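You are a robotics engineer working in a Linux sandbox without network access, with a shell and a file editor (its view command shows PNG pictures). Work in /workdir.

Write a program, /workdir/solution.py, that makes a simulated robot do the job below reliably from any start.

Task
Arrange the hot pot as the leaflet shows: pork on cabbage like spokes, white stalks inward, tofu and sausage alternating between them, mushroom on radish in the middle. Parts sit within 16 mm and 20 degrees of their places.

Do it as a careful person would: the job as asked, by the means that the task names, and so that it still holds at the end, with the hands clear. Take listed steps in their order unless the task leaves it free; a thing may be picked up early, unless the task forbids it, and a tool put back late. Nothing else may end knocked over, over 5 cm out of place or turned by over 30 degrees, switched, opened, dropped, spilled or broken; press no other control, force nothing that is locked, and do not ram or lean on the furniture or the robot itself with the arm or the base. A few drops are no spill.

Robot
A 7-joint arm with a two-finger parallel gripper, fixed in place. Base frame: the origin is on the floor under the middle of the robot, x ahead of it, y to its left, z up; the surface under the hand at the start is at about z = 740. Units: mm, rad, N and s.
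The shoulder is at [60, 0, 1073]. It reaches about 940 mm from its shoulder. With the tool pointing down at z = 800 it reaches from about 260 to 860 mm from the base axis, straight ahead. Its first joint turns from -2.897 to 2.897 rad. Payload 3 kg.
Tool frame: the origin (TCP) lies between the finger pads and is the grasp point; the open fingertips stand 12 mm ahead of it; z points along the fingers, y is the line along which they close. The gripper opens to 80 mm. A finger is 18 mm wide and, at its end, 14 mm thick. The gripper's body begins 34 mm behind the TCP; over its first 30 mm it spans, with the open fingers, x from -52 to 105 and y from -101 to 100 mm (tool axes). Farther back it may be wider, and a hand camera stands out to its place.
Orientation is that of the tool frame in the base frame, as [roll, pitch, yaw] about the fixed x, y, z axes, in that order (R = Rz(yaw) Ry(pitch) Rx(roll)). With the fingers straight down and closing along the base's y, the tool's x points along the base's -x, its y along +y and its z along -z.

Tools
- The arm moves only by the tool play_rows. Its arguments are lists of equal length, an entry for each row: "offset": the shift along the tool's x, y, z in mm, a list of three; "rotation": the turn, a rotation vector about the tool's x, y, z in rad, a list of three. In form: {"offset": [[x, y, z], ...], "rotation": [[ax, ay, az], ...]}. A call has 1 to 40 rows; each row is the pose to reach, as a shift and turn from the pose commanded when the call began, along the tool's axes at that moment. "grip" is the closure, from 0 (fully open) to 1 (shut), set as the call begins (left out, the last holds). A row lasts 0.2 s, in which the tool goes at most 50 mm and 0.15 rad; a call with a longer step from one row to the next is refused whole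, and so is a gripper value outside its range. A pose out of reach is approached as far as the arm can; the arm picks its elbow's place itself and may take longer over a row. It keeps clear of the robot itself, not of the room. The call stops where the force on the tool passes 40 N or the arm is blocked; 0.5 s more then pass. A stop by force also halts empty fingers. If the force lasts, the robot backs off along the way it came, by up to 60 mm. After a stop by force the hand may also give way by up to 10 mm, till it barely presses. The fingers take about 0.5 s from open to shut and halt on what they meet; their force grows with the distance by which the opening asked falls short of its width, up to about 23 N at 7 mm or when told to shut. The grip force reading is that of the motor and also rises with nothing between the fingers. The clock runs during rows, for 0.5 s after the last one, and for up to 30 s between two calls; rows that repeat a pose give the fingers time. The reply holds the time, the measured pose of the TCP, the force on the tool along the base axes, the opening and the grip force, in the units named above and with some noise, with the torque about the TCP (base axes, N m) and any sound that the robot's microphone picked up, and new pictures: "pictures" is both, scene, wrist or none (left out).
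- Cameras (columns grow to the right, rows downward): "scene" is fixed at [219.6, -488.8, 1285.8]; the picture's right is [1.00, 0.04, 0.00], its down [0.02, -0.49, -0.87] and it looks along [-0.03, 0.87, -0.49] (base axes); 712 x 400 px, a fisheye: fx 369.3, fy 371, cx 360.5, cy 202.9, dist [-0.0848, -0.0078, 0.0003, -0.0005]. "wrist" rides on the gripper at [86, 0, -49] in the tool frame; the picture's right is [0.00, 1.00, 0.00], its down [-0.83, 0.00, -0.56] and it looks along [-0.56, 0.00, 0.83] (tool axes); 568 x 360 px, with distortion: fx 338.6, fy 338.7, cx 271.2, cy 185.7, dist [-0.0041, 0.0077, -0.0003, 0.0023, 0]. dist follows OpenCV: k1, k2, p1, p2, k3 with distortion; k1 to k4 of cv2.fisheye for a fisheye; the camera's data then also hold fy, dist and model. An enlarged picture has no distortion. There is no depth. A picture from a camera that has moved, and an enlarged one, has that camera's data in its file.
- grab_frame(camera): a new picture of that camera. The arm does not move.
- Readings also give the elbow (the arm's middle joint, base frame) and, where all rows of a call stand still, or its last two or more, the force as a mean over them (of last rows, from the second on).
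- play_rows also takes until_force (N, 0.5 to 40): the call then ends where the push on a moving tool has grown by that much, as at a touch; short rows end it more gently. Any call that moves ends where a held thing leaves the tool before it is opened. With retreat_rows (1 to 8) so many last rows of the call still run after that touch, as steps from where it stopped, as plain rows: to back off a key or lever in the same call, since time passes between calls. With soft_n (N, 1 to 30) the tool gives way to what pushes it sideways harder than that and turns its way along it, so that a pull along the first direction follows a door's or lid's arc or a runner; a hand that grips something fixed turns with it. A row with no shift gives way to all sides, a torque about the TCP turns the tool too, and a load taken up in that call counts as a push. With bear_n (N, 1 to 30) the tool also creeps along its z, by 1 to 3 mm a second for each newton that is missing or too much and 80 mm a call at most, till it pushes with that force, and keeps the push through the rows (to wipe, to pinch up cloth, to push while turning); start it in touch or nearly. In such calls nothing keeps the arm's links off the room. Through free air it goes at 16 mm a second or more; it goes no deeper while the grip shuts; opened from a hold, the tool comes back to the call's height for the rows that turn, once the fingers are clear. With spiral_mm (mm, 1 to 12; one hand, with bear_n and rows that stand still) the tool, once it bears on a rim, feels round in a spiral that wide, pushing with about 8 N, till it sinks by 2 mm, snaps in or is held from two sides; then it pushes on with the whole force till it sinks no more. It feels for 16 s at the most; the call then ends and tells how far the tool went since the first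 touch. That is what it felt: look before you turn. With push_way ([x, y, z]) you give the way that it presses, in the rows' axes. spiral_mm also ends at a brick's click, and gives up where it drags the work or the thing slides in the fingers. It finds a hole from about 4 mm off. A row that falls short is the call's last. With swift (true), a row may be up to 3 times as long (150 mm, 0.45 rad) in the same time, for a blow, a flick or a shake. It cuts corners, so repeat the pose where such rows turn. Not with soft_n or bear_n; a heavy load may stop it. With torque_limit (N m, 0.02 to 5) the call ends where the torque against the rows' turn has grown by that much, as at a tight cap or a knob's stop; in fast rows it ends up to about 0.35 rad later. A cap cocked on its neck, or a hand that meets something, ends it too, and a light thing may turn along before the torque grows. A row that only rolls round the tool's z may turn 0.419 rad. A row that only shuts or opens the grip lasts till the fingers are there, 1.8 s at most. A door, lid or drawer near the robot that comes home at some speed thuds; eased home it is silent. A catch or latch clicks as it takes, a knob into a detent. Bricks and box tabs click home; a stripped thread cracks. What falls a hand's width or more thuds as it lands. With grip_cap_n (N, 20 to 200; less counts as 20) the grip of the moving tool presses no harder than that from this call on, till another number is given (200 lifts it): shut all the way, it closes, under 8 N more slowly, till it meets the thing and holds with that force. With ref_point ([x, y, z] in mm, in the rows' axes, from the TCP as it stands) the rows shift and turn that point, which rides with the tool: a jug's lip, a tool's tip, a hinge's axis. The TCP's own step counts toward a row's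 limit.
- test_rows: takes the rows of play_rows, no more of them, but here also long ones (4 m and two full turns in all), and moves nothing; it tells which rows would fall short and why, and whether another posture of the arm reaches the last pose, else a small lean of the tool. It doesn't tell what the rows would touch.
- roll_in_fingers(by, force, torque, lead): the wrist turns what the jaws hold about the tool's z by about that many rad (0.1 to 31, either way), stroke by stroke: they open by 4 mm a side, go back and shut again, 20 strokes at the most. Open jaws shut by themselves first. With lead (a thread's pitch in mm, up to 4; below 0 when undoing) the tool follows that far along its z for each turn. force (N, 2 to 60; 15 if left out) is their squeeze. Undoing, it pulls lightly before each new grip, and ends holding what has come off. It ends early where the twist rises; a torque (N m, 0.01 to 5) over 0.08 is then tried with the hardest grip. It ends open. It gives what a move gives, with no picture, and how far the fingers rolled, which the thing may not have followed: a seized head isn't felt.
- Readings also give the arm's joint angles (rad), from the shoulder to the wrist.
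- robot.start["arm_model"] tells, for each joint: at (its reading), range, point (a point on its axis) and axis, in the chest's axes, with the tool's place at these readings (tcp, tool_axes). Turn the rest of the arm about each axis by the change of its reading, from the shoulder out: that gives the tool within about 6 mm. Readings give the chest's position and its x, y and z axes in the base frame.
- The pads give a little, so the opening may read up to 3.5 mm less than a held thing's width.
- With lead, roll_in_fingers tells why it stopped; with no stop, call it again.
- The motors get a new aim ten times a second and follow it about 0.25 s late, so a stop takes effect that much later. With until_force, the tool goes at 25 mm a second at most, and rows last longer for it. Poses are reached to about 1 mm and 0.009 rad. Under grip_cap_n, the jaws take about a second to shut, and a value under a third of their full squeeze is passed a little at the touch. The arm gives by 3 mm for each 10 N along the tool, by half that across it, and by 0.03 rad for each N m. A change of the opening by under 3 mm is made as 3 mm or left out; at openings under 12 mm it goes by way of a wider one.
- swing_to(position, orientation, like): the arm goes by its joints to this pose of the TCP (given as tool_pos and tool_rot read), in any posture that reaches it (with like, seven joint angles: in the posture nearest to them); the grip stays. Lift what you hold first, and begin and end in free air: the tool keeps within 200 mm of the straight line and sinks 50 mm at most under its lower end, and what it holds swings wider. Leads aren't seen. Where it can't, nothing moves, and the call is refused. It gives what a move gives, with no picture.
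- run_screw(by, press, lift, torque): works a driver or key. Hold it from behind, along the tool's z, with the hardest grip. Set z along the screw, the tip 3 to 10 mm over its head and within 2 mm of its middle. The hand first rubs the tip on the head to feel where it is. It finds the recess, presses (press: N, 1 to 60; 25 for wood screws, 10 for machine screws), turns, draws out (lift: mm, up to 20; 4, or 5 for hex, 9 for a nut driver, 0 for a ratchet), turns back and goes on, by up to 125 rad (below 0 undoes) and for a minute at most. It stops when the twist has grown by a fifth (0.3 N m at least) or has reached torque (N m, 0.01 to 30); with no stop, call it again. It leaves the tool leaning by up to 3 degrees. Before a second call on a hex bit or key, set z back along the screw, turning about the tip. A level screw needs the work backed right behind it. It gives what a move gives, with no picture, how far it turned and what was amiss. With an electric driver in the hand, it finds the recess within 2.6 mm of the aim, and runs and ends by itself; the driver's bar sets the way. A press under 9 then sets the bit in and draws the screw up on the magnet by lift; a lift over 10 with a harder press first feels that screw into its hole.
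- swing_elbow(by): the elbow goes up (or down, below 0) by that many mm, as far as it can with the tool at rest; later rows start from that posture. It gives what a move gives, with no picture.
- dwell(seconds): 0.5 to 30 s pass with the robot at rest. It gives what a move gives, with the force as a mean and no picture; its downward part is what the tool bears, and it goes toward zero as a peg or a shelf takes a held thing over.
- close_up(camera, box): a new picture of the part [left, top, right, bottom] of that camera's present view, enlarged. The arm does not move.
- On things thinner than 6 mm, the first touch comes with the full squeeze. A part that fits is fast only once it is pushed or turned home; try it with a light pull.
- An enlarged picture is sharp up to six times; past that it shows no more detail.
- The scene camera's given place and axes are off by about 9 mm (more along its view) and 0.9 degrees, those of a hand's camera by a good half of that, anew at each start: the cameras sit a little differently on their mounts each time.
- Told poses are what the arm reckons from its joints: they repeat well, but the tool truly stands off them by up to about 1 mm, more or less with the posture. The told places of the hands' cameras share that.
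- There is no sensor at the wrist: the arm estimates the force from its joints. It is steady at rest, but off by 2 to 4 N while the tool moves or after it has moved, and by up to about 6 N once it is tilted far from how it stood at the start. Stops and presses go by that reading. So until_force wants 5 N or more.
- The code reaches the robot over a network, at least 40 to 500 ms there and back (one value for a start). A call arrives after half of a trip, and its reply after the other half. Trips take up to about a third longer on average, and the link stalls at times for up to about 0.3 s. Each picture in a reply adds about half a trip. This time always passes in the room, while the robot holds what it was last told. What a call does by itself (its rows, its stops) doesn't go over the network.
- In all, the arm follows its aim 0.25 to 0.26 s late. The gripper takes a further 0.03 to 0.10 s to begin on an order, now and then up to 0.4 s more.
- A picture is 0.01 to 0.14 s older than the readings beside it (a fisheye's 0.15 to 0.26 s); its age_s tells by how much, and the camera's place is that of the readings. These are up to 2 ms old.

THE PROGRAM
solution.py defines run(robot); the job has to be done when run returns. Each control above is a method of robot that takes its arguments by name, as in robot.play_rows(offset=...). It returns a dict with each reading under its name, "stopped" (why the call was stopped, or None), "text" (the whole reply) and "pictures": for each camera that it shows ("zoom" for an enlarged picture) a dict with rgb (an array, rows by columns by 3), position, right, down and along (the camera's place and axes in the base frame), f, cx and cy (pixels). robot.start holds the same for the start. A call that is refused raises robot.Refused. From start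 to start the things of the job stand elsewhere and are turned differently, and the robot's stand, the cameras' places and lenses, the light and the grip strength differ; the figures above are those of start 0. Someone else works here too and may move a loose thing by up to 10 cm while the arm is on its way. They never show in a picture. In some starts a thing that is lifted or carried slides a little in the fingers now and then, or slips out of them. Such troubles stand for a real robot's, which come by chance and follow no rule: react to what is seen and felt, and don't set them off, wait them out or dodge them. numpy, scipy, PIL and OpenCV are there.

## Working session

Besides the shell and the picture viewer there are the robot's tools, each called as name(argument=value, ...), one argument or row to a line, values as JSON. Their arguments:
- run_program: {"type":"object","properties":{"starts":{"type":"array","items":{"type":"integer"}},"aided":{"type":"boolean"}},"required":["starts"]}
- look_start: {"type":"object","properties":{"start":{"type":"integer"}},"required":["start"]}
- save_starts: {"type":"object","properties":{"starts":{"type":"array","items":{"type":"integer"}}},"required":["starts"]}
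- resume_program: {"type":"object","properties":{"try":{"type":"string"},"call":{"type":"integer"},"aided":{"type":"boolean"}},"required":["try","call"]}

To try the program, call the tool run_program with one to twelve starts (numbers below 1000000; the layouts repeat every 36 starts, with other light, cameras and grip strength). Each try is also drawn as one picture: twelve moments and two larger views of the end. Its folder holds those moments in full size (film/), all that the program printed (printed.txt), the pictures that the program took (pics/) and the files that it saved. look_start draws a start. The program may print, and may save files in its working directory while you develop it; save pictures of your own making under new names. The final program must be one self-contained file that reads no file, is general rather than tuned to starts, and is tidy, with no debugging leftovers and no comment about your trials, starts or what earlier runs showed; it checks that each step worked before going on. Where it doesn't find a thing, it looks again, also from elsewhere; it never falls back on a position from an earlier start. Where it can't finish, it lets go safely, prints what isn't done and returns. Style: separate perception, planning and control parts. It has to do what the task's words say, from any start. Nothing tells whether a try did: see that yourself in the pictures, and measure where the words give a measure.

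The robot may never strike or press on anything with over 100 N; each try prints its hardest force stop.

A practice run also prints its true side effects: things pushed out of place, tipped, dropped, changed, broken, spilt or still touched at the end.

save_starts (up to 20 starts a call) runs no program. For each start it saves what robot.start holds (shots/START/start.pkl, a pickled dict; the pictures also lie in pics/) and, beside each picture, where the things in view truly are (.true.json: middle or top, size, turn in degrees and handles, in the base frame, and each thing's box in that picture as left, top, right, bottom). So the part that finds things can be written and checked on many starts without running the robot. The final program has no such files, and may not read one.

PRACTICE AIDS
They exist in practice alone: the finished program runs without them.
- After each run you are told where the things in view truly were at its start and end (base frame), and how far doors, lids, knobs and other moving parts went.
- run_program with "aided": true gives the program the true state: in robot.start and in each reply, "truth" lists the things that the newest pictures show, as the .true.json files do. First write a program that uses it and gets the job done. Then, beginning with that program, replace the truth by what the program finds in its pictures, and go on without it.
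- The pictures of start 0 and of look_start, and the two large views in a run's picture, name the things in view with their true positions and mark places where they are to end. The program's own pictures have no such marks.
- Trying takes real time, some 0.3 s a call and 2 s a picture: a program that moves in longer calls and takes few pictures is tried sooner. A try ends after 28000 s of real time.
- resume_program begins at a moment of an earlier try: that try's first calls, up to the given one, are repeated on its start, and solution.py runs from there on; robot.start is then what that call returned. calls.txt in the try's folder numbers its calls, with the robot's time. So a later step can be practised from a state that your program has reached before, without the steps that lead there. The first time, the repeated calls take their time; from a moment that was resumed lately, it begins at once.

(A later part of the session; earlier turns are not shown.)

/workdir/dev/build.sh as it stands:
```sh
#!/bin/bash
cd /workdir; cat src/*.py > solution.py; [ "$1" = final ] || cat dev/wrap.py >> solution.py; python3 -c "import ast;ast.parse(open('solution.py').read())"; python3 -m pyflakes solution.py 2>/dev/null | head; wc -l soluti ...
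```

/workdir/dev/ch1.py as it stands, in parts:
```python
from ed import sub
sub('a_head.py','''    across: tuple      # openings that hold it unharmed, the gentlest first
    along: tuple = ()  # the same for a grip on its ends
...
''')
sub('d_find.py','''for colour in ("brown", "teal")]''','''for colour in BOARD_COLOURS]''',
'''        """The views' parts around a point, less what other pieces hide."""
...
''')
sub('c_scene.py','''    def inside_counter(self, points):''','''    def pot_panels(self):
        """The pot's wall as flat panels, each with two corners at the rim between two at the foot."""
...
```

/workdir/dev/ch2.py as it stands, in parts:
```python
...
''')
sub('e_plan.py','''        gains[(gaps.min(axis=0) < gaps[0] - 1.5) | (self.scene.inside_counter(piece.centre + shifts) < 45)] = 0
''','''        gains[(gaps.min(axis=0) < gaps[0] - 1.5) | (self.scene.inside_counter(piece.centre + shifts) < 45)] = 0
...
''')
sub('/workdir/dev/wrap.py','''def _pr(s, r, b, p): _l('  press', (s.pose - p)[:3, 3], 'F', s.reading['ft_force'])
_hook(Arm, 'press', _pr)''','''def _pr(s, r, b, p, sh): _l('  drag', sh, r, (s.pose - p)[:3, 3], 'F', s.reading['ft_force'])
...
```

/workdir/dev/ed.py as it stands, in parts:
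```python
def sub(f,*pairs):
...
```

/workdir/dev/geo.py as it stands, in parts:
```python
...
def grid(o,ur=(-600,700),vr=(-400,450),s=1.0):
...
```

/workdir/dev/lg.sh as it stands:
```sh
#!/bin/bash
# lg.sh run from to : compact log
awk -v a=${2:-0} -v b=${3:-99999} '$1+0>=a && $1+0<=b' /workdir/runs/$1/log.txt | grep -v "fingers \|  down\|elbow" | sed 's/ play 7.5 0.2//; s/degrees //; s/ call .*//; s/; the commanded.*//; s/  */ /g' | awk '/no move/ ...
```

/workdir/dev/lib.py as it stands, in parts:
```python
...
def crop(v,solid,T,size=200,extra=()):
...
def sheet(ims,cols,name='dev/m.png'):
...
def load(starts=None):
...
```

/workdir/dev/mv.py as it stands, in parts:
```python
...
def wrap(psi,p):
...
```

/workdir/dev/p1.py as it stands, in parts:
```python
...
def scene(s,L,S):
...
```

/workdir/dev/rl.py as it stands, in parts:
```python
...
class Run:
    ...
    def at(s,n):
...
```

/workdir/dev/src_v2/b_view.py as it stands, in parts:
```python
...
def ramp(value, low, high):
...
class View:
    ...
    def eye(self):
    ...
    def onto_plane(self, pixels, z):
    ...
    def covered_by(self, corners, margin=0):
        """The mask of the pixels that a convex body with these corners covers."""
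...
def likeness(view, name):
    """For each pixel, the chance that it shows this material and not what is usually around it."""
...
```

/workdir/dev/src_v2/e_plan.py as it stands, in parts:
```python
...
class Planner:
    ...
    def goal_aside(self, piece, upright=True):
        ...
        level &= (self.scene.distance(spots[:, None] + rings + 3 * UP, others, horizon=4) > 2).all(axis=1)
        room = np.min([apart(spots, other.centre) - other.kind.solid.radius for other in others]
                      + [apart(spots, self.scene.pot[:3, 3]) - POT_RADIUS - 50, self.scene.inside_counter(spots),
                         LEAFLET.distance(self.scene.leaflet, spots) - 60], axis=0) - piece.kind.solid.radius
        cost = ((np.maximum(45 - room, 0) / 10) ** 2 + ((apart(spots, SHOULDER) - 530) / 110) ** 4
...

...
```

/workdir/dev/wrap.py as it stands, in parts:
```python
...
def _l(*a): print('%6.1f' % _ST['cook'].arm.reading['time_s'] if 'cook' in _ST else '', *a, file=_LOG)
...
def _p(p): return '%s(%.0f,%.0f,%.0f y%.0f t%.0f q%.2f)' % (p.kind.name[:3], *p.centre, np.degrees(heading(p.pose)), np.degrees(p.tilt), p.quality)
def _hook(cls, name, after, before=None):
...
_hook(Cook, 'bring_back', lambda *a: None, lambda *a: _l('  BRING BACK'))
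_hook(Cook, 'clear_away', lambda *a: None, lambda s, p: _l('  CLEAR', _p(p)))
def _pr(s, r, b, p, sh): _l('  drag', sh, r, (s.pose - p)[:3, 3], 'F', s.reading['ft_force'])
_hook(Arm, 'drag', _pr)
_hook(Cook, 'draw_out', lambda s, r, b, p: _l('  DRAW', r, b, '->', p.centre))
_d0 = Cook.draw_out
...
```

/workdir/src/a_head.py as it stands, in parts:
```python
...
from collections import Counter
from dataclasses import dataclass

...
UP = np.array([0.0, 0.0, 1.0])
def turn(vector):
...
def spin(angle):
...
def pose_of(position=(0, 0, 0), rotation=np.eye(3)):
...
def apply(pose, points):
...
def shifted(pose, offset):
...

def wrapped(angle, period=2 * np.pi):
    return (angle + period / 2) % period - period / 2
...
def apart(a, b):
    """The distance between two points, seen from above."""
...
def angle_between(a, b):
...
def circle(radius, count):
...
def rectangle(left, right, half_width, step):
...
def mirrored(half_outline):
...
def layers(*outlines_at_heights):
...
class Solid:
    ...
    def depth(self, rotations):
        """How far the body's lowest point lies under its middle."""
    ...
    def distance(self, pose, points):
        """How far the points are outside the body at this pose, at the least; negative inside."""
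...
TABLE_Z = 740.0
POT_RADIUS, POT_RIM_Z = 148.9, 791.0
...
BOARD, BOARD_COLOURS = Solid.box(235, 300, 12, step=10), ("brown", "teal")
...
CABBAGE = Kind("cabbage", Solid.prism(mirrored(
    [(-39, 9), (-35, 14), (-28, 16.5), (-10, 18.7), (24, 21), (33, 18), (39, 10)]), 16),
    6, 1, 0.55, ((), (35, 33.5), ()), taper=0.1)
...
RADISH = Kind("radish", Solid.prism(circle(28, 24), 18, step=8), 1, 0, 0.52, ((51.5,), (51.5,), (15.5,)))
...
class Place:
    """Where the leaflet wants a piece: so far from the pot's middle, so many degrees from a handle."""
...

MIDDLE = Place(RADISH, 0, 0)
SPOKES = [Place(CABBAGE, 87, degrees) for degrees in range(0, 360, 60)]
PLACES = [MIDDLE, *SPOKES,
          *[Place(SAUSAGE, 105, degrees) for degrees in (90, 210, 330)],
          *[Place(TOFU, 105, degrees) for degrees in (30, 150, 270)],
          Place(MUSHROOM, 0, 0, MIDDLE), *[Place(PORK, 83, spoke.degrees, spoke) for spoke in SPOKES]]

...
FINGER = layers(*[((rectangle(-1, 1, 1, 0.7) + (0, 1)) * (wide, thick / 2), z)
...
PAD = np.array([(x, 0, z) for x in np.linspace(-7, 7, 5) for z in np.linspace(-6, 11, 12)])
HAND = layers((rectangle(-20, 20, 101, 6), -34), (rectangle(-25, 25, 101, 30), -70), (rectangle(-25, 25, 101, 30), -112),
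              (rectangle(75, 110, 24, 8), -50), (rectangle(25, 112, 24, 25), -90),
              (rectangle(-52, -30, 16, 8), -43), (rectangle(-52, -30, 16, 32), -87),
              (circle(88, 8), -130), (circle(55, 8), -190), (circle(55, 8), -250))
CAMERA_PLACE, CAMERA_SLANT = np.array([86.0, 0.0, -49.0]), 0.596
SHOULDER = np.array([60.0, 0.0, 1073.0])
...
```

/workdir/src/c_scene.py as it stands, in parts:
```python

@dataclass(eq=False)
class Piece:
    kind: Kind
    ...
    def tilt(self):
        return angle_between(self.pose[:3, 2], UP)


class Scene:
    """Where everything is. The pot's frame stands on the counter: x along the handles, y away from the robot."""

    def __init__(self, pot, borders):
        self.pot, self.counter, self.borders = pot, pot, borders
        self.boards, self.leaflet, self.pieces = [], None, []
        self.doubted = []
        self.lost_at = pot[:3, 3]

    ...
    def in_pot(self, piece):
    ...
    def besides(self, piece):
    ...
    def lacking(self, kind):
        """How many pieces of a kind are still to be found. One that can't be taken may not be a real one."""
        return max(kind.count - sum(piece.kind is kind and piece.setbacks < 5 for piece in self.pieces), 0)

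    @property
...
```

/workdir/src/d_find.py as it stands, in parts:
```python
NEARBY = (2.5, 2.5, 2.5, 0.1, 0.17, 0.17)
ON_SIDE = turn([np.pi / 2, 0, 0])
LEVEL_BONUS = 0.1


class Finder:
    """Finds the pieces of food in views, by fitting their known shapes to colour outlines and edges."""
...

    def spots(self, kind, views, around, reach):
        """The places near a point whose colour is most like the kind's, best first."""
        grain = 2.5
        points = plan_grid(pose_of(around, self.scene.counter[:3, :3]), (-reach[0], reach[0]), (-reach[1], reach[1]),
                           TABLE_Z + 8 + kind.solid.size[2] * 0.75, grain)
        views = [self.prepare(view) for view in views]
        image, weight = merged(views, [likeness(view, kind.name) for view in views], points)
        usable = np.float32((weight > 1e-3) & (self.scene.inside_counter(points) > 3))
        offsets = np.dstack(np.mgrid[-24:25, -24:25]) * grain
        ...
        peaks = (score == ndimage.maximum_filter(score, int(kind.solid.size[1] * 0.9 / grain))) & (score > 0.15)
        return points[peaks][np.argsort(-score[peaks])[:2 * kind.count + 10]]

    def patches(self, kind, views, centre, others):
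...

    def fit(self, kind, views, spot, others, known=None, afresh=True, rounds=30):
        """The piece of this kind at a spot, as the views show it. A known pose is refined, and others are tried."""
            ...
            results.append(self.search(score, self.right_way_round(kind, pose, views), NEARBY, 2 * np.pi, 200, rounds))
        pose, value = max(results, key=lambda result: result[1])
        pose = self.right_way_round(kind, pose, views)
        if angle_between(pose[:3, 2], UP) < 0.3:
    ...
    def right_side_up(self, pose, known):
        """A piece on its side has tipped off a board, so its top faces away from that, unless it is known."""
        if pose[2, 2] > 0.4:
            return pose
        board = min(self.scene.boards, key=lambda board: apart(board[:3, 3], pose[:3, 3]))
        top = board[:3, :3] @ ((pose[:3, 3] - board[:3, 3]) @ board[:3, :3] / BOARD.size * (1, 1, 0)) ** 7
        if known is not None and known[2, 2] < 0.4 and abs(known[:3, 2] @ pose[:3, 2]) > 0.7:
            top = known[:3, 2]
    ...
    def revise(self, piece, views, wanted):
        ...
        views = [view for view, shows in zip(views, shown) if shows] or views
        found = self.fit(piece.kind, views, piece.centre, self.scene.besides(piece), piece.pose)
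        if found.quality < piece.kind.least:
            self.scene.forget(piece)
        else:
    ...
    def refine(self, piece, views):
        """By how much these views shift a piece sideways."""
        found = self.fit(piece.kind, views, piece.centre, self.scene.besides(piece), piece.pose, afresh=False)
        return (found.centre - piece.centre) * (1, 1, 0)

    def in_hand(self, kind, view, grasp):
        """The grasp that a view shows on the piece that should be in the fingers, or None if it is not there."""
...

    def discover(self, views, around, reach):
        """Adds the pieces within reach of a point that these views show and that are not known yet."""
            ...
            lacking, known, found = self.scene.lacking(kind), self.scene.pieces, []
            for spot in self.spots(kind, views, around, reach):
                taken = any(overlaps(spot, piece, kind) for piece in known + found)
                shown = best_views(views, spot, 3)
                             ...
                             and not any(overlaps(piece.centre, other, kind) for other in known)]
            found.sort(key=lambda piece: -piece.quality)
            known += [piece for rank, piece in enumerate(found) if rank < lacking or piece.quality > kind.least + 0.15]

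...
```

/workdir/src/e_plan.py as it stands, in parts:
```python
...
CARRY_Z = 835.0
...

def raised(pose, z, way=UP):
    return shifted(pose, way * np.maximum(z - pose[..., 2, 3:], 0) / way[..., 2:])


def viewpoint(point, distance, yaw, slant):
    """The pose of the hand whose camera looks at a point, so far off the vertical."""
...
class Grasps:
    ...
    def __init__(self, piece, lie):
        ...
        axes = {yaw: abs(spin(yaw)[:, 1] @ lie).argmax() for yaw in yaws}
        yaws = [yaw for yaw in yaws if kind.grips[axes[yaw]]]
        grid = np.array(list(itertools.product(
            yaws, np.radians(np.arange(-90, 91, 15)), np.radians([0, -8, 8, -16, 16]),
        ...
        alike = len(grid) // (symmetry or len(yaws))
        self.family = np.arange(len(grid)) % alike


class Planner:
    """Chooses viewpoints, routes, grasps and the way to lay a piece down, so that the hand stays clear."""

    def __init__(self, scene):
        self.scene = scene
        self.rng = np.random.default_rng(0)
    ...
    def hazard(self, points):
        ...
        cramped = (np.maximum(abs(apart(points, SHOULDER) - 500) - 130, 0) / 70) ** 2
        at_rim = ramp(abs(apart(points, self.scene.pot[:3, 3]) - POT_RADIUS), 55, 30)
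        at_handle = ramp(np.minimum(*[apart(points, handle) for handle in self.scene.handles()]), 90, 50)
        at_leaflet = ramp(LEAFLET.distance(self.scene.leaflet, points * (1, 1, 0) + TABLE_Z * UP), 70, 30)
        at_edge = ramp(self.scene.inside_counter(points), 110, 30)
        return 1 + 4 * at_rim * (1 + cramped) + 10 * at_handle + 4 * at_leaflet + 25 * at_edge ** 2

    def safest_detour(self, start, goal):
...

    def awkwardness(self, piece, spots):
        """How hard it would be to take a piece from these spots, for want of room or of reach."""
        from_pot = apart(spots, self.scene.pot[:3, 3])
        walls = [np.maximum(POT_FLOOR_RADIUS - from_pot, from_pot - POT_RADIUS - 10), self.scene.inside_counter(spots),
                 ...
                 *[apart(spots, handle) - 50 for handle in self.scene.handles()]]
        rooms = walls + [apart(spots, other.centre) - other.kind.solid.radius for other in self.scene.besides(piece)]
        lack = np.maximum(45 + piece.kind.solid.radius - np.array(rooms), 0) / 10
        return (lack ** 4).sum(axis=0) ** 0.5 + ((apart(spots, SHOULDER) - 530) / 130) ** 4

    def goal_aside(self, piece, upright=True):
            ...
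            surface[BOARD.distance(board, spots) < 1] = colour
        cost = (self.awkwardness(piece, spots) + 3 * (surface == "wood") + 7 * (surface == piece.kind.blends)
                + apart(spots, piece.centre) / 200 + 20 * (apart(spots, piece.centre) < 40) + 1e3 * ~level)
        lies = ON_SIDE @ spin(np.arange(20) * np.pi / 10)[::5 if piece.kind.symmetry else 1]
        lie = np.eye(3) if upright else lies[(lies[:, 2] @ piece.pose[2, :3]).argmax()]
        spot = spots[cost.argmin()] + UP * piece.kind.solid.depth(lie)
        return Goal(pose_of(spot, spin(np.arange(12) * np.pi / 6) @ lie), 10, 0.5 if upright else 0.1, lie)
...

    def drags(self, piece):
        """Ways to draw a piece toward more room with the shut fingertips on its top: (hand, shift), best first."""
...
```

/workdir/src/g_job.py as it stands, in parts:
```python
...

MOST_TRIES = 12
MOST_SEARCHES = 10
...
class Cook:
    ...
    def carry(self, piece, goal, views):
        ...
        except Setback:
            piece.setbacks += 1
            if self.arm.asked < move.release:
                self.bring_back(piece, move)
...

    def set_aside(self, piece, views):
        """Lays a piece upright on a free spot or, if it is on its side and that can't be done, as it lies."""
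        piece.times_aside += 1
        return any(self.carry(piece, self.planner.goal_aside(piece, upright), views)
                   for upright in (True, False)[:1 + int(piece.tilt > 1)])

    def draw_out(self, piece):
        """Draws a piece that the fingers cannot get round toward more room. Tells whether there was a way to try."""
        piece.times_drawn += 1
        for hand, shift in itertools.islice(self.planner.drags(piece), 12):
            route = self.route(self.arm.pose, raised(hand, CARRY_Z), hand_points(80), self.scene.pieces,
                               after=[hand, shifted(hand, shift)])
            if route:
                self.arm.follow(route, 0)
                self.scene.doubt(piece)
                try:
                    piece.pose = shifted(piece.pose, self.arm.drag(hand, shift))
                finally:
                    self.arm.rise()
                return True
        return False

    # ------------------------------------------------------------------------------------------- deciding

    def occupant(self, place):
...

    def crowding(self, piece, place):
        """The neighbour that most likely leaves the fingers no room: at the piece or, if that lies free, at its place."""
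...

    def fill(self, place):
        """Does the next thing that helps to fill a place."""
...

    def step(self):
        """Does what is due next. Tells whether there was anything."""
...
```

```bash
cd /workdir; dev/lg.sh 016_start4 1000 1520 | head -70
```

```text
1005.9 look [147, 148]
1023.5 look [149, 150]
1039.7 look [151, 152]
1053.8 look [153, 154]
1064.7 look [155, 156]
1118.2 bearings [-0.6 5.3 1.1] [-0.1 -0.3 -0.1] [496.4 234.9] -44.2 cab(559,175,754 y-45 t0 q1.09) cab(519,323,754 y75 t0 q0.77) cab(413,212,754 y-164
1118.2 FILL sausage at 330 try 1
1137.8 look [168, 169] *sau(524,119,763 y-142 t91 q0.87)d1
   nomove x1
1148.0 FILL sausage at 330 try 2
1154.8 look [170, 171] *sau(523,119,763 y-142 t89 q0.87)d1
   nomove x1
1154.8 move ASIDE g [-2.9 5.7 8.3] op 41 lean 14/48 tw -2.1/1.2 to [522.6 8.6 757.3] r 475
1175.2 STOPPED stopped in row 8: the force on the tool changed by as much as was asked
1191.5 STOPPED stopped in row 6: the force on the tool changed by as much as was asked
1193.3 SETBACK follow the hand ended 11 mm short (stopped in row 6: the force on the tool changed by as much as was asked
1193.3 BRING BACK
1222.5 look [174, 175] *sau(523,117,763 y-140 t87 q0.84)d2
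1222.5 FILL sausage at 330 try 3
1232.8 look [176, 177] *sau(522,118,763 y-140 t88 q0.88)d1
   nomove x1
1232.8 move ASIDE g [-0.5 6.4 11.3] op 41 lean 13/49 tw -2.1/0.7 to [522.4 8.8 757. ] r 472
1264.6 STOPPED stopped in row 2: the force on the tool changed by as much as was asked
1265.7 SETBACK follow the hand ended 21 mm short (stopped in row 2: the force on the tool changed by as much as was asked
1265.7 BRING BACK
1287.2 look [180, 181] *sau(522,117,763 y-144 t91 q0.87)d1
1287.2 FILL sausage at 330 try 4
1299.2 look [182, 183] *sau(522,116,763 y-145 t91 q0.87)d0
   nomove x1
1299.2 move ASIDE g [-1.1 6.3 11.3] op 48 lean 16/49 tw -2.2/0.8 to [522.3 8.9 757. ] r 473
1332.7 STOPPED stopped in row 3: the force on the tool changed by as much as was asked
1333.8 SETBACK follow the hand ended 19 mm short (stopped in row 3: the force on the tool changed by as much as was asked
1333.8 BRING BACK
1356.3 look [186, 187] *sau(521,117,763 y-148 t92 q0.90)d2
1356.3 FILL sausage at 330 try 5
1367.2 look [188, 189] *sau(521,117,763 y-148 t91 q0.89)d0
1367.2 move g [-0.8 1.7 11.6] op 48 lean 46/37 tw 0.8/1.2 to [520.6 132.1 759.7] r 472
1395.5 STOPPED stopped in row 6: the force on the tool changed by as much as was asked
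1397.4 SETBACK follow the hand ended 10 mm short (stopped in row 6: the force on the tool changed by as much as was asked
1397.4 BRING BACK
1416.9 look [192, 193] *sau(517,116,763 y-150 t91 q0.87)d3
1416.9 FILL sausage at 330 try 6
1428.8 look [194, 195] *sau(517,116,763 y-151 t91 q0.88)d0
   nomove x1
1428.8 move ASIDE g [0.1 5.8 7.1] op 48 lean 46/30 tw 0.8/-1.2 to [522.2 8.9 755.3] r 470
1484.7 look [198, 199] *sau(521,10,750 y0 t0 q0.84)d6
1484.7 FILL sausage at 330 try 7
1493.6 look [200, 201] *sau(521,10,750 y135 t0 q0.83)d0
1493.6 move g [ 0. 0. 12.5] op 48 lean 0/0 tw 1.6/0.3 to [524.5 134.1 757.1] r 461
1514.1 DROPPED at r 195 [522.5 41.6 835.6]
1514.8 IN HAND 203 None 0.0
1516.0 SETBACK check_load the sausage has slipped out
```

```bash
cd /workdir; export OMP_NUM_THREADS=1 OPENBLAS_NUM_THREADS=1; cat > dev/q3.py <<'E'
from rl import *
for d,n,up in (('016_start4',173,11),('016_start4',179,21),('016_start4',185,19),('016_start4',191,10),('016_start0',125,21)):
    R=Run(d);ps=R.at(n);l=R.L[n];k,g,put=l['move'];print(d,n,l['by'],k)
    if l['by']=='carry':
        p=min([p for p in ps if p.kind.name==k],key=lambda p:apart(p.centre,l['tool'][:3,3]));put=p.pose@g
    P=hand_points(48);pts=apply(shifted(put,up*UP),P);dd=R.S.distance(pts,[p for p in ps if p.kind.name!=k],horizon=80)
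    print(' lean',np.degrees(lean_of(put)),'cam-side up?',put[2,0].round(2),'ybar',put[2,1].round(2))
    for nm,m in (('finger',P[:,2]>-30),('body',(P[:,2]<=-30)&(P[:,2]>-120)),('wrist',P[:,2]<=-120)):
        j=np.nonzero(m)[0][dd[m].argmin()];print('  ',nm,dd[j].round(1),P[j],pts[j])
E
python3 dev/q3.py; grep -B3 -A3 "1264.6   STOP" runs/016_start4/log.txt | cut -c1-200; ls runs/016_start4/film
```

```text
016_start4 173 check_load sausage
 lean [-35.85 -32.57   0.  ] cam-side up? 0.72 ybar -0.2
   finger 17.3 [-8. 38. 12.] [493.35 -11.43 757.29]
   body 10.2 [-52.  16. -87.] [451.68  83.5  795.67]
   wrist 34.0 [ -88.    0. -130.] [435.04 139.09 801.45]
016_start4 179 check_load sausage
 lean [-49.23  -4.63   0.  ] cam-side up? 0.75 ybar -0.11
   finger 27.5 [ -9. -39.   8.] [562.53   9.48 783.32]
   body 11.7 [-52.  16. -43.] [507.85  76.25 778.1 ]
   wrist 43.6 [ -62.23  -62.23 -130.  ] [580.28 148.65 835.58]
016_start4 185 check_load sausage
 lean [-48.17 -11.16   0.  ] cam-side up? 0.75 ybar -0.11
   finger 25.8 [ -8. -24.  12.] [547.88   9.32 777.79]
   body 12.5 [-52.  -8. -43.] [522.48  76.93 778.71]
   wrist 44.8 [ -88.    0. -130.] [499.51 164.01 807.33]
016_start4 191 check_load sausage
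 lean [15.68 33.89 -0.  ] cam-side up? -0.55 ybar 0.26
   finger 1.7 [  3. -39.   8.] [544.37 159.15 763.41]
   body 5.1 [110.  16. -50.] [589.79  33.56 764.67]
   wrist 42.6 [  62.23  -62.23 -130.  ] [664.54  99.3  834.6 ]
016_start0 125 carry sausage
 lean [-17.14  31.06   0.  ] cam-side up? 0.58 ybar 0.0
   finger 14.4 [ -8. -38.  12.] [ 486.52 -302.52  766.38]
   body 3.1 [-52.  16. -43.] [ 519.74 -222.5   785.63]
   wrist 47.4 [ -88.    0. -130.] [ 597.35 -197.94  835.58]
1232.8   move ASIDE g [-0.5  6.4 11.3] op 41 lean 13/49 tw -2.1/0.7 to [522.4   8.8 757. ] r 472
1252.8   down [-0.6  1.1  0.6] F [0.1, 1.9, 2.5] grip 41.3 0.2 q3 -0.6
1253.6   fingers 29.3 -> 31.8 5.7N
1264.6   STOPPED stopped in row 2: the force on the tool changed by as much as was asked; the commanded pose now lies on the row's line, as far along as the tool got [-0.6, 0.0, 1.4]
1265.7 SETBACK follow the hand ended 21 mm short (stopped in row 2: the force on the tool changed by as much as was asked; the commanded pose now lies on the row's line, as far along as the tool got)
1265.7   BRING BACK
1277.5   down [-0.3  0.   0.1] F [0.3, 1.2, 0.7] grip 31.8 5.5 q3 -0.6
00_0s.png
01_78s.png
02_170s.png
03_264s.png
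04_408s.png
05_791s.png
06_997s.png
07_1362s.png
08_1684s.png
09_2072s.png
10_2828s.png
11_3047s.png
```

```bash
cd /workdir; cat > dev/ch3.py <<'E'
from ed import sub
import re
sub('a_head.py','''HAND = layers((rectangle(-20, 20, 101, 6), -34), (rectangle(-25, 25, 101, 30), -70), (rectangle(-25, 25, 101, 30), -112),
              (rectangle(75, 110, 24, 8), -50), (rectangle(25, 112, 24, 25), -90),
              (rectangle(-52, -30, 16, 8), -43), (rectangle(-52, -30, 16, 32), -87),
              (circle(88, 8), -130), (circle(55, 8), -190), (circle(55, 8), -250))
''','''HAND = layers((rectangle(-20, 20, 101, 6), -34), (rectangle(-25, 25, 101, 30), -112),
              *[(mirrored(itertools.product((-23, 23), (55, 101))), z) for z in range(-41, -100, -7)],
              (rectangle(75, 110, 24, 6), -50), (rectangle(25, 112, 24, 12), -90),
              *[(mirrored([(111, 24)]), z) for z in range(-56, -90, -6)],
              (rectangle(-52, -30, 16, 6), -43), (rectangle(-52, -30, 16, 12), -87),
              *[(mirrored([(-52, 16)]), z) for z in range(-49, -87, -6)],
              (circle(88, 12), -130), (circle(55, 8), -160), (circle(55, 8), -190), (circle(55, 8), -250))
''',
'''for degrees in range(0, 360, 60)]''','''for degrees in (0, 300, 60, 240, 120, 180)]''',
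'''(90, 210, 330)''','''(210, 90, 330)''','''(30, 150, 270)''','''(150, 270, 30)''',
'''for spoke in SPOKES]]''','''for spoke in SPOKES[::-1]]]''',
'''MIDDLE = Place(RADISH, 0, 0)''','''# The leaflet's steps in their order. Within a step, the places farthest from where the pieces lie come first.
MIDDLE = Place(RADISH, 0, 0)''')
sub('c_scene.py','''        """How many pieces of a kind are still to be found. One that can't be taken may not be a real one."""
        return max(kind.count - sum(piece.kind is kind and piece.setbacks < 5 for piece in self.pieces), 0)
''','''        """How many pieces of a kind are still to be found. A faint one that can't be taken may not be a real one."""
        real = [piece for piece in self.pieces if piece.setbacks < 5 or piece.quality > kind.least + 0.25]
        return max(kind.count - sum(piece.kind is kind for piece in real), 0)
''',
'''        return angle_between(self.pose[:3, 2], UP)
''','''        return angle_between(self.pose[:3, 2], UP)

    @property
    def lie(self):
        """The turn that takes the piece from upright to the face that it lies on."""
        sides = ON_SIDE @ spin(np.arange(20) * np.pi / 10)[::5 if self.kind.symmetry else 1]
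        return sides[(sides[:, 2] @ self.pose[2, :3]).argmax()] if self.tilt > 1 else np.eye(3)

    def moved(self, shift):
        return replace(self, pose=shifted(self.pose, shift))
''',
'''@dataclass(eq=False)
class Piece:''','''ON_SIDE = turn([np.pi / 2, 0, 0])


@dataclass(eq=False)
class Piece:''')
sub('a_head.py','from dataclasses import dataclass','from dataclasses import dataclass, replace')
sub('d_find.py','''ON_SIDE = turn([np.pi / 2, 0, 0])
''','',
'''        image, weight = merged(views, [likeness(view, kind.name) for view in views], points)
''','''        chances = [likeness(view, kind.name) for view in views]
        for (view, chance), piece in itertools.product(zip(views, chances), self.scene.pieces):
            if piece.seen_closely and (piece.kind is kind or not self.scene.in_pot(piece)):
                chance[view.covered_by(apply(piece.pose, piece.kind.solid.corners))] = 0
        image, weight = merged(views, chances, points)
''',
'''        pose, value = max(results, key=lambda result: result[1])
''','''        if tumbled:
            results += self.tumbled(kind.solid, score, spot, others, rounds)
        pose, value = max(results, key=lambda result: result[1])
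''',
'''known=None, afresh=True, rounds=30):''','''known=None, afresh=True, tumbled=False, rounds=30):''',
'''    def fit(self, kind,''','''    def tumbled(self, solid, score, spot, others, rounds):
        """Good poses near a spot, with their scores, for a piece that may lie any way up and lean on anything."""
        rotations = Rotation.random(4000, self.rng).as_matrix()
        heights = self.scene.floor_under(spot, others) + solid.depth(rotations) + self.rng.exponential(7, 4000)
        starts = pose_of(np.column_stack([self.rng.normal(spot[:2], 8, (4000, 2)), heights]), rotations)
        starts = starts[np.argsort(-score(starts))[:6]]
        results = [self.search(score, start, (5, 5, 5, 0.25, 0.3, 0.3), 2 * np.pi, 300, 15) for start in starts]
        pose, value = self.search(score, max(results, key=lambda result: result[1])[0], NEARBY, 2 * np.pi, 200, rounds)
        return [(pose, value - LEVEL_BONUS)]

    def fit(self, kind,''',
'''        """A piece on its side has tipped off a board, so its top faces away from that, unless it is known."""
        if pose[2, 2] > 0.4:
            return pose
        board = min(self.scene.boards, key=lambda board: apart(board[:3, 3], pose[:3, 3]))
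        top = board[:3, :3] @ ((pose[:3, 3] - board[:3, 3]) @ board[:3, :3] / BOARD.size * (1, 1, 0)) ** 7
''','''        """A piece on its side has tipped off a board or the pot's rim and faces away from it, unless it is known."""
        if pose[2, 2] > 0.4:
            return pose
        board = min(self.scene.boards, key=lambda board: apart(board[:3, 3], pose[:3, 3]))
        top = board[:3, :3] @ ((pose[:3, 3] - board[:3, 3]) @ board[:3, :3] / BOARD.size * (1, 1, 0)) ** 7
        beyond_rim = apart(pose[:3, 3], self.scene.pot[:3, 3]) - POT_RADIUS
        if beyond_rim < min(BOARD.distance(board, pose[:3, 3]), 70):
            top = (pose[:3, 3] - self.scene.pot[:3, 3]) * (beyond_rim, beyond_rim, 0)
''',
'''        found = self.fit(piece.kind, views, piece.centre, self.scene.besides(piece), piece.pose)
        if found.quality < piece.kind.least:
''','''        found = self.fit(piece.kind, views, piece.centre, self.scene.besides(piece), piece.pose,
                         tumbled=wanted and piece.setbacks > 0)
        if found.quality < piece.kind.least:
''',
'''            found.sort(key=lambda piece: -piece.quality)
''','''            if len(found) < lacking and self.scene.lost_at is not None:
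                found += self.fallen(kind, views, spots, known + found)
            found.sort(key=lambda piece: -piece.quality)
''',
'''            for spot in self.spots(kind, views, around, reach):
''','''            spots = self.spots(kind, views, around, reach)
            for spot in spots:
''',
'''    def discover(self, views, around, reach):''','''    def fallen(self, kind, views, spots, known):
        """A piece that lies in no usual way at one of the best spots, in a list, or an empty list."""
        free = [spot for spot in spots if not any(piece.kind is kind and overlaps(spot, piece, kind) for piece in known)]
        for spot in free[:3]:
            shown = best_views(views, spot, 3)
            piece = len(shown) > 1 and self.fit(kind, shown, spot, known, tumbled=True)
            if piece and piece.quality > kind.least + 0.05:
                if all(other.kind.solid.distance(other.pose, piece.centre) > 2 for other in known):
                    return [piece]
        return []

    def discover(self, views, around, reach):''')
s=open('/workdir/src/e_plan.py').read()
s=s[:s.index('    def drags(self, piece):')]+'''    def hindrance(self, piece, others, grasps):
        """How much room even the best of these grasps lacks for each finger and the hand, and how awkward the spot is."""
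        cost = np.zeros(len(grasps))
        for k, (grasp, width) in enumerate(grasps):
            gaps = self.scene.distance(apply(piece.pose @ grasp, hand_points(width + 7)) + 3 * UP, others, horizon=6)
            cost[k] = sum(6 - part.min() for part in np.split(gaps, [len(FINGER), 2 * len(FINGER)]))
        return min(cost, default=0) + 0.2 * self.awkwardness(piece, piece.centre, others)

    def slides(self, piece):
        """The shifts that a piece can be drawn by without running into things or off what it lies on."""
        solid, others = piece.kind.solid, self.scene.besides(piece)
        shifts = layers(*[(circle(length, 12), 0) for length in (15, 30, 50)])
        swept = apply(piece.pose, solid.middles) + 3 * UP + np.multiply.outer(np.linspace(0, 1, 9), shifts)[:, :, None]
        gaps = self.scene.distance(swept, others, horizon=2).min(axis=2)
        loose = self.scene.unrest(solid, shifted(piece.pose, np.vstack([0 * UP, shifts])), others)[1]
        return shifts[(gaps.min(axis=0) > gaps[0] - 2.5) & (self.scene.inside_counter(piece.centre + shifts) > 45)
                      & ((loose[1:] < loose[0] + 3) | (0.2 < piece.tilt < 1.35))]

    def remedies(self, piece):
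        """What to draw by how much, as (piece, shift), so that a piece can be taken. The most helpful comes first."""
        others, grasps = self.scene.besides(piece), Grasps(piece, piece.lie).plain()
        near = [other for other in others if apart(other.centre, piece.centre) < other.kind.solid.radius + 60]
        before, options = self.hindrance(piece, near, grasps), []
        for shift in self.slides(piece):
            toppling = (not grasps) * max(shift @ piece.pose[:3, 2] * 0.6, -shift @ piece.pose[:3, 2])
            options.append((before - self.hindrance(piece.moved(shift), others, grasps) + toppling + 1, piece, shift))
        for other in near:
            rest = [third for third in near if third is not other]
            if self.hindrance(piece, rest, grasps) < before - 2 and not self.scene.lying_on(other):
                options += [(before - self.hindrance(piece, [other.moved(shift), *rest], grasps) - 2, other, shift)
                            for shift in self.slides(other)]
        options = [(gain - 0.03 * np.linalg.norm(shift), mover, shift) for gain, mover, shift in options]
        options.sort(key=lambda option: 2 * option[1].times_drawn - option[0])
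        return [(mover, shift) for gain, mover, shift in options if gain > 1]

    def presses(self, piece, shift):
        """Poses in which the shut fingertips bear on a piece's top and can draw it by a shift, best first."""
        solid, others, points = piece.kind.solid, self.scene.besides(piece), hand_points(0)
        spots = apply(piece.pose, np.vstack([np.zeros(3), solid.top[::5] * (0.8, 0.8, 0)])) + UP * (solid.radius + 15)
        tangent = spin(azimuth(piece.centre))[:, 1]
        rotations = [turn(tangent * lean) @ spin(yaw) @ DOWN
                     for lean in (0, -0.25, 0.25, -0.5, 0.5, -0.7) for yaw in np.arange(24) * np.pi / 12]
        hands = np.array([pose_of(spot - 12 * rotation[:, 2], rotation) for spot in spots for rotation in rotations])
        for _ in range(8):
            hands[:, 2, 3] -= solid.distance(piece.pose, apply(hands, points[points[:, 2] > 7])).min(axis=1)
        clearance = np.minimum(*[self.clearance(ends, points, others) for ends in (hands, shifted(hands, shift))])
        costs = (strain(hands) + (apart(apply(hands, [(0, 0, 12)])[:, 0], piece.centre) / 8) ** 2
                 + discomfort(clearance) + 1e3 * (clearance < LEAST_CLEARANCE))
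        for hand in hands[np.argsort(costs)[:min(12, np.sum(costs < 1e3))]]:
            path = trail([raised(hand, CARRY_Z), hand, shifted(hand, shift), raised(shifted(hand, shift), CARRY_Z)], 4, 0.1)
            if self.clearance(path, points, others).min() >= LEAST_CLEARANCE:
                yield hand
'''
open('/workdir/src/e_plan.py','w').write(s)
sub('e_plan.py','''        self.family = np.arange(len(grid)) % alike
''','''        self.family = np.arange(len(grid)) % alike
        self.upright = (lean == 0) & (roll == 0) & (grid[:, 4] == 5)

    def plain(self):
        """The grasps from straight above the piece, each with its width."""
        chosen = self.upright & (self.cost < 1e3)
        return list(zip(self.hands[chosen], self.width[chosen]))
''',
'''        yaws = [yaw for yaw in yaws if kind.grips[axes[yaw]]]
''','''        yaws = [yaw for yaw in yaws if kind.grips[axes[yaw]]]
''',
'''    def awkwardness(self, piece, spots):
        """How hard it would be to take a piece from these spots, for want of room or of reach."""
''','''    def awkwardness(self, piece, spots, others):
        """How hard it would be to take a piece from these spots, for want of room or of reach."""
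''',
'''for other in self.scene.besides(piece)]
        lack = np.maximum(45 + piece.kind.solid.radius - np.array(rooms), 0) / 10
''','''for other in others]
        lack = np.maximum(45 + piece.kind.solid.radius - np.array(rooms), 0) / 10
''',
'''        cost = (self.awkwardness(piece, spots) + 3 * (surface == "wood") + 7 * (surface == piece.kind.blends)
''','''        by_pot = ramp(apart(spots, self.scene.pot[:3, 3]), 360, 260) + (surface == "wood")
        cost = (self.awkwardness(piece, spots, others) + by_pot * (1.5 + 8 * (piece.tilt > 1))
                + 7 * (surface == piece.kind.blends)
''',
'''        lies = ON_SIDE @ spin(np.arange(20) * np.pi / 10)[::5 if piece.kind.symmetry else 1]
        lie = np.eye(3) if upright else lies[(lies[:, 2] @ piece.pose[2, :3]).argmax()]
''','''        lie = np.eye(3) if upright else piece.lie
''',
'''        at_rim = ramp(abs(apart(points, self.scene.pot[:3, 3]) - POT_RADIUS), 55, 30)
''','''        beyond_rim = apart(points, self.scene.pot[:3, 3]) - POT_RADIUS
        at_rim = ramp(abs(beyond_rim), 55, 30)
''',
'''        return 1 + 4 * at_rim * (1 + cramped) + 10 * at_handle + 4 * at_leaflet + 25 * at_edge ** 2
''','''        return 1 + (beyond_rim < 0) + 4 * at_rim * (1 + cramped) + 10 * at_handle + 4 * at_leaflet + 25 * at_edge ** 2
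''')
s=open('/workdir/src/g_job.py').read()
a=s.index('    def set_aside(self');b=s.index('    # ------------------------------------------------------------------------------------------- deciding')
s=s[:a]+'''    def set_aside(self, piece, views):
        """Lays a piece upright on a free spot or, if it is on its side and that can't be done, as it lies."""
        ways = (True, False) if piece.tilt > 1 and piece.kind.grips[2] else (True,)
        done = any(self.carry(piece, self.planner.goal_aside(piece, upright), views) for upright in ways)
        piece.times_aside += done
        return done

    def draw(self, piece, shift):
        """Draws a piece along with the fingertips on its top. Tells whether there was a way to try."""
        for hand in itertools.islice(self.planner.presses(piece, shift), 3):
            route = self.route(self.arm.pose, raised(hand, CARRY_Z), hand_points(80), self.scene.pieces,
                               after=[hand, shifted(hand, shift)])
            if route:
                piece.times_drawn += 1
                self.scene.doubt(piece)
                try:
                    self.arm.follow(route, 0)
                    piece.pose = shifted(piece.pose, self.arm.drag(hand, shift))
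                finally:
                    self.arm.rise()
                return True
        return False

'''+s[b:]
open('/workdir/src/g_job.py','w').write(s)
a=s.index('    def crowding(self');b=s.index('    def fill(self')
s=s[:a]+'''    def intruder(self, place, piece):
        """The other piece that most likely leaves the fingers no room at a place, or None."""
        homes = {self.occupant(home): home.pose(self.scene.pot) for home in PLACES}
        misses = {other: misplacement(other, homes[other])[0] if other in homes else np.inf
                  for other in self.scene.besides(piece) if apart(other.centre, place.pose(self.scene.pot)[:3, 3]) < 75}
        return max((other for other in misses if misses[other] > 6), key=misses.get, default=None)

    def loosen(self, piece, depth):
        """Makes room round a piece that can't be taken, by drawing it or a neighbour along or taking that away."""
        piece.setbacks += 1
        if piece.setbacks % 4 and any(self.draw(*remedy) for remedy in self.planner.remedies(piece)[:10]):
            return
        near = [other for other in self.scene.besides(piece)
                if apart(other.centre, piece.centre) < piece.kind.solid.radius + 45]
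        if near and depth:
            self.clear_away(min(near, key=lambda other: apart(other.centre, piece.centre) + 20 * other.setbacks), depth - 1)

    def clear_away(self, piece, depth=1):
        piece = (self.scene.lying_on(piece) + [piece])[0]
        views = self.inspect(piece)
        if piece in self.scene.pieces and not self.set_aside(piece, views):
            self.loosen(piece, depth)

'''+s[b:]
a=s.index('        piece.setbacks += 1\n        if piece.setbacks == 1:');b=s.index('    def step(self')
s=s[:a]+'''        intruder = self.intruder(place, piece)
        if not piece.setbacks:
            piece.setbacks += 1
            self.stand_back()
        elif intruder and piece.times_aside > (piece.tilt > 1):
            piece.times_aside = 0
            self.clear_away(intruder)
        elif not self.set_aside(piece, views):
            self.loosen(piece, 1)

'''+s[b:]
s=s.replace('MOST_TRIES = 12','MOST_TRIES = 20')
open('/workdir/src/g_job.py','w').write(s)
s=open('/workdir/dev/wrap.py').read()
s=s[:s.index("_hook(Cook, 'draw_out'")]+'''_hook(Cook, 'draw', lambda s, r, b, p, sh: _l('  DRAW', r, b, sh), lambda s, p, sh: _p(p))
_hook(Cook, 'loosen', lambda *a: None, lambda s, p, d: _l('  LOOSEN', _p(p), d))
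'''
s=s.replace("lambda s, p: _l('  CLEAR'","lambda s, p, *a: _l('  CLEAR'")
open('/workdir/dev/wrap.py','w').write(s)
E
cd dev && python3 ch3.py; cd ..; dev/build.sh
cat > dev/q4.py <<'E'
from rl import *
ims=[]
for d,ns,pt,reach in (('016_start6',(54,55),None,170),('016_start6',(52,53),None,80),('016_start4',(49,50),None,170),('016_start4',(47,48),None,80)):
    R=Run(d);ps=R.at(ns[1]+1);V=[R.view(n) for n in ns];R.S.lost_at=R.S.pot[:3,3];R.S.doubted=[]
    pt=np.mean([[*v.onto_plane(np.array([[271,186.]]),755)[0],755] for v in V],0);old=list(ps);t=time.time()
    R.F.discover(V,pt,(reach,reach));new=[p for p in R.S.pieces if p not in old]
    print(d,ns,[(p.kind.name,p.centre,np.degrees(p.tilt).round(),p.quality.round(2)) for p in new],'%.1fs'%(time.time()-t))
    for p in new:
        ims+=[crop(v,p.kind.solid,p.pose) for v in V]
        PL=Planner(R.S);t=time.time();goal=PL.goal_aside(p);m=next((m for m in itertools.islice(PL.moves(p,goal),12) if PL.finish(p.kind,m,goal,R.S.besides(p))),None);print('  move',m is not None,'%.1fs'%(time.time()-t))
        t=time.time();rem=PL.remedies(p);print('  rem',[(q is p,s,next(PL.presses(q,s),None) is not None) for q,s in rem[:3]],p.pose[:3,2],'%.1fs'%(time.time()-t))
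sheet(ims,8)
E
export OMP_NUM_THREADS=1 OPENBLAS_NUM_THREADS=1; python3 dev/q4.py
```

```text
2002 solution.py
016_start6 (54, 55) [] 9.0s
016_start6 (52, 53) [] 3.6s
016_start4 (49, 50) [('cabbage', array([504.97, 418.93, 760.05]), np.float64(95.0), np.float64(0.98))] 3.4s
  move False 0.2sTraceback (most recent call last):
  File "/workdir/dev/q4.py", line 11, in <module>
    t=time.time();rem=PL.remedies(p);print('  rem',[(q is p,s,next(PL.presses(q,s),None) is not None) for q,s in rem[:3]],p.pose[:3,2],'%.1fs'%(time.time()-t))
                      ~~~~~~~~~~~^^^
  File "/workdir/src/e_plan.py", line 379, in remedies
    others, grasps = self.scene.besides(piece), Grasps(piece, piece.lie).plain()
                                                ~~~~~~^^^^^^^^^^^^^^^^^^
  File "/workdir/src/e_plan.py", line 132, in __init__
    yaw, lean, roll, along, height = grid.T
    ^^^^^^^^^^^^^^^^^^^^^^^^^^^^^^
ValueError: not enough values to unpack (expected 5, got 0)
```

```bash
cd /workdir; export OMP_NUM_THREADS=1 OPENBLAS_NUM_THREADS=1; cat > dev/ch4.py <<'E'
from ed import sub
sub('c_scene.py','''    def moved(self, shift):''','''    @property
    def on_edge(self):
        """Whether it stands on a narrow side, and is of a kind that can't be carried like that."""
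        return self.tilt > 1 and not self.kind.grips[2]

    def moved(self, shift):''')
sub('e_plan.py','''self.scene.besides(piece), Grasps(piece, piece.lie).plain()''','''self.scene.besides(piece), [] if piece.on_edge else Grasps(piece, piece.lie).plain()''',
'(not grasps) * max(','piece.on_edge * max(')
sub('g_job.py','''if piece.tilt > 1 and piece.kind.grips[2] else''','''if piece.tilt > 1 and not piece.on_edge else''')
E
cd dev; python3 ch4.py; cd ..; cat > dev/q5.py <<'E'
from rl import *
R=Run('016_start6');ps=R.at(56);V=[R.view(n) for n in (54,55)];F=R.F
sp=F.spots(CABBAGE,V,R.S.pot[:3,3],(170,170));print(sp)
ims=[]
for s in sp[:6]:
    t=time.time();p=F.fit(CABBAGE,V,s,ps,tumbled=True);print(s,p.centre,np.degrees(p.tilt),p.quality,time.time()-t,R.S.unrest(CABBAGE.solid,p.pose[None],ps))
    ims+=[crop(v,p.kind.solid,p.pose) for v in V]
sheet(ims,6)
print([ (t['centre'],t['tilt']) for t in R.L[54]['truth'] if t['name'][:3]=='cab'])
E
python3 dev/q5.py
```

```text
[[ 540.78 -132.    760.  ]
 [ 583.44 -166.81  760.  ]
 [ 451.28 -242.41  760.  ]
 [ 591.61 -314.27  760.  ]]
[ 540.78 -132.    760.  ] [ 545.6  -141.6   796.11] 14.68110300014141 0.38839263765305004 1.2921364307403564 (array([0.96]), array([0.02]))
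[ 583.44 -166.81  760.  ] [ 590.34 -154.93  753.89] 20.396322298915198 0.24626608963856156 1.203967809677124 (array([1.31]), array([0.]))
[ 451.28 -242.41  760.  ] [ 451.39 -226.88  772.  ] 0.0 0.1370862152627858 1.4886960983276367 (array([0.]), array([0.]))
[ 591.61 -314.27  760.  ] [ 590.29 -289.33  769.58] 62.20063856812406 0.07003761438633242 1.1891911029815674 (array([1.83]), array([0.]))
[([326.0, 214.0, 760.0], 0), ([346.0, -79.0, 748.0], 0), ([451.0, -328.0, 754.0], 0), ([525.0, -153.0, 786.0], 26), ([525.0, -199.0, 754.0], 0), ([525.0, -285.0, 754.0], 0)]
```

View /workdir/dev/m.png

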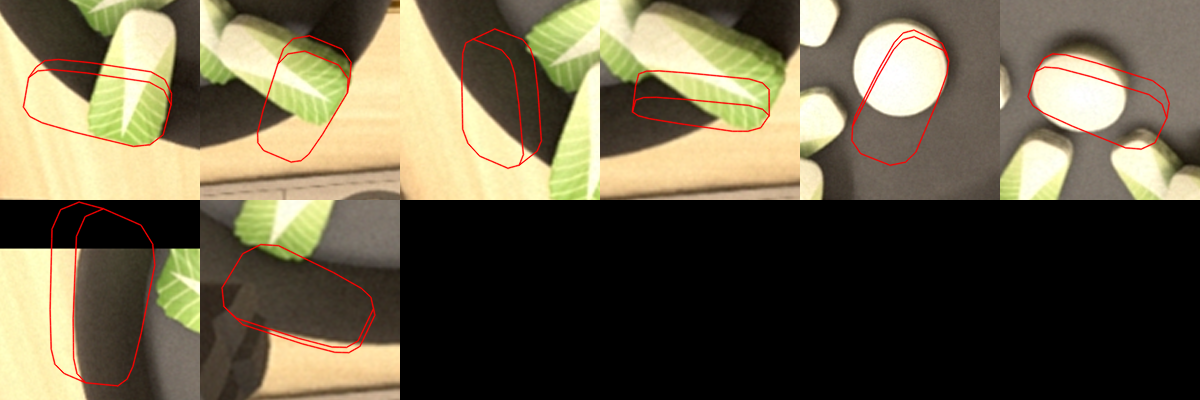

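```bash
cd /workdir; export OMP_NUM_THREADS=1 OPENBLAS_NUM_THREADS=1; cat > dev/ch5.py <<'E'
from ed import sub
sub('d_find.py','''    def spots(self, kind, views, around, reach):
        """The places near a point whose colour is most like the kind's, best first."""
''','''    def spots(self, kind, views, around, reach, lift=0):
        """The places near a point whose colour is most like the kind's, best first, each with how like it is."""
''','''TABLE_Z + 8 + kind.solid.size[2] * 0.75, grain)''','''TABLE_Z + 8 + kind.solid.size[2] * 0.75 + lift, grain)''',
'''        return points[peaks][np.argsort(-score[peaks])[:2 * kind.count + 10]]
''','''        return sorted(zip(score[peaks], points[peaks]), key=lambda spot: -spot[0])[:2 * kind.count + 10]
''',
'''            spots = self.spots(kind, views, around, reach)
            for spot in spots:
''','''            for _, spot in self.spots(kind, views, around, reach):
''',
'''self.fallen(kind, views, spots, known + found)''','''self.fallen(kind, views, around, reach, known + found)''',
'''    def fallen(self, kind, views, spots, known):
        """A piece that lies in no usual way at one of the best spots, in a list, or an empty list."""
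        free = [spot for spot in spots if not any(piece.kind is kind and overlaps(spot, piece, kind) for piece in known)]
        for spot in free[:3]:
            shown = best_views(views, spot, 3)
            piece = len(shown) > 1 and self.fit(kind, shown, spot, known, tumbled=True)
            if piece and piece.quality > kind.least + 0.05:
                if all(other.kind.solid.distance(other.pose, piece.centre) > 2 for other in known):
                    return [piece]
        return []
''','''    def fallen(self, kind, views, around, reach, known):
        """A list with a piece near a point that lies in no usual way, if there is one."""
        def free(point):
            return all(other.kind.solid.distance(other.pose, point) > 2 for other in known)

        spots = [spot for lift in (-4, 12, 28) for spot in self.spots(kind, views, around, reach, lift)]
        spots = [spot for _, spot in sorted(spots, key=lambda spot: -spot[0]) if free(spot - 4 * UP)]
        for spot in spots[:4]:
            shown = best_views(views, spot, 3)
            piece = len(shown) > 1 and self.fit(kind, shown, spot, known, tumbled=True)
            if piece and piece.quality > kind.least + 0.05 and free(piece.centre):
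                return [piece]
        return []
''',
'''        heights = self.scene.floor_under(spot, others) + solid.depth(rotations) + self.rng.exponential(7, 4000)
        starts = pose_of(np.column_stack([self.rng.normal(spot[:2], 8, (4000, 2)), heights]), rotations)
        starts = starts[np.argsort(-score(starts))[:6]]
''','''        starts = raised(pose_of(self.rng.normal(spot, 9, (4000, 3)), rotations), TABLE_Z + solid.depth(rotations)[:, None])
        starts = starts[np.argsort(-score(starts))[:6]]
''','''    def tumbled(self, solid, score, spot, others, rounds):''','''    def tumbled(self, solid, score, spot, rounds):''','self.tumbled(kind.solid, score, spot, others, rounds)','self.tumbled(kind.solid, score, spot, rounds)')
sub('e_plan.py','''def raised(pose, z, way=UP):
    return shifted(pose, way * np.maximum(z - pose[..., 2, 3:], 0) / way[..., 2:])


''','')
sub('a_head.py','''def wrapped(angle''','''def raised(pose, z, way=UP):
    return shifted(pose, way * np.maximum(z - pose[..., 2, 3:], 0) / way[..., 2:])


def wrapped(angle''')
E
cd dev; python3 ch5.py; cd ..; python3 dev/q4.py
```

```text
016_start6 (54, 55) [('cabbage', array([ 525.05, -152.01,  788.02]), np.float64(36.0), np.float64(0.72))] 7.2s
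  move True 1.1s
  rem [(True, array([-30.,   0.,   0.]), True), (True, array([-43.3, -25. ,   0. ]), True), (True, array([-12.99,   7.5 ,   0.  ]), True)] [-0.52 -0.27  0.81] 2.8s
016_start6 (52, 53) [('cabbage', array([ 525.35, -152.22,  787.06]), np.float64(34.0), np.float64(0.79))] 3.4s
  move True 1.0s
  rem [(True, array([-30.,   0.,   0.]), True), (True, array([-43.3, -25. ,   0. ]), True), (True, array([-12.99,   7.5 ,   0.  ]), True)] [-0.49 -0.25  0.83] 2.8s
016_start4 (49, 50) [('cabbage', array([504.9 , 419.02, 760.04]), np.float64(96.0), np.float64(0.98))] 3.5s
  move False 0.2s
  rem [(True, array([ 0., 50.,  0.]), True), (True, array([-25. ,  43.3,   0. ]), True), (True, array([25. , 43.3,  0. ]), True)] [ 0.02  0.99 -0.1 ] 2.6s
016_start4 (47, 48) [('cabbage', array([503.97, 419.52, 759.84]), np.float64(93.0), np.float64(1.09))] 4.2s
  move False 0.2s
  rem [(True, array([ 0., 50.,  0.]), True), (True, array([-25. ,  43.3,   0. ]), True), (True, array([25. , 43.3,  0. ]), True)] [ 0.03  1.   -0.05] 2.6s
```

View /workdir/dev/m.png

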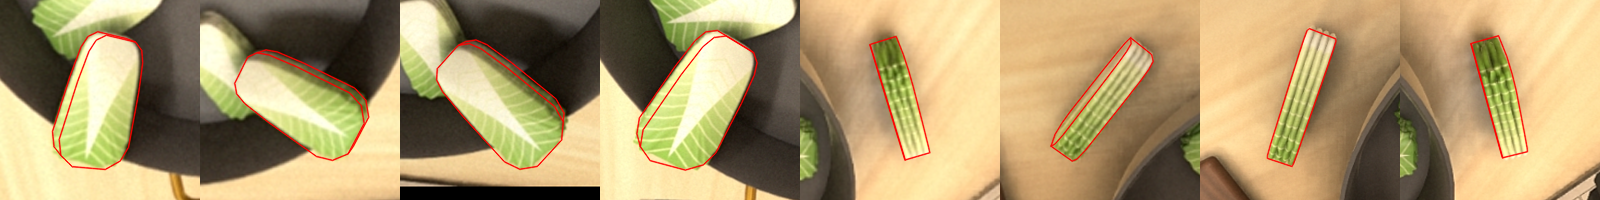

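```bash
cd /workdir; dev/build.sh; python3 - <<'E'
import pickle
for d,n in (('016_start4',50),('016_start6',55),('016_start6',154),('016_start0',92)):
    print(d,n,pickle.load(open(f'runs/{d}/log.pkl','rb'))['views'][n]['call'])
E
tail -2 runs/016_start4/calls.txt; grep -c test_rows runs/016_start4/calls.txt
```

```text
2008 solution.py
016_start4 50 192
016_start6 55 228
016_start6 154 583
016_start0 92 381
1606 3043.3 s test_rows
1607 3046.8 s play_rows
405
```

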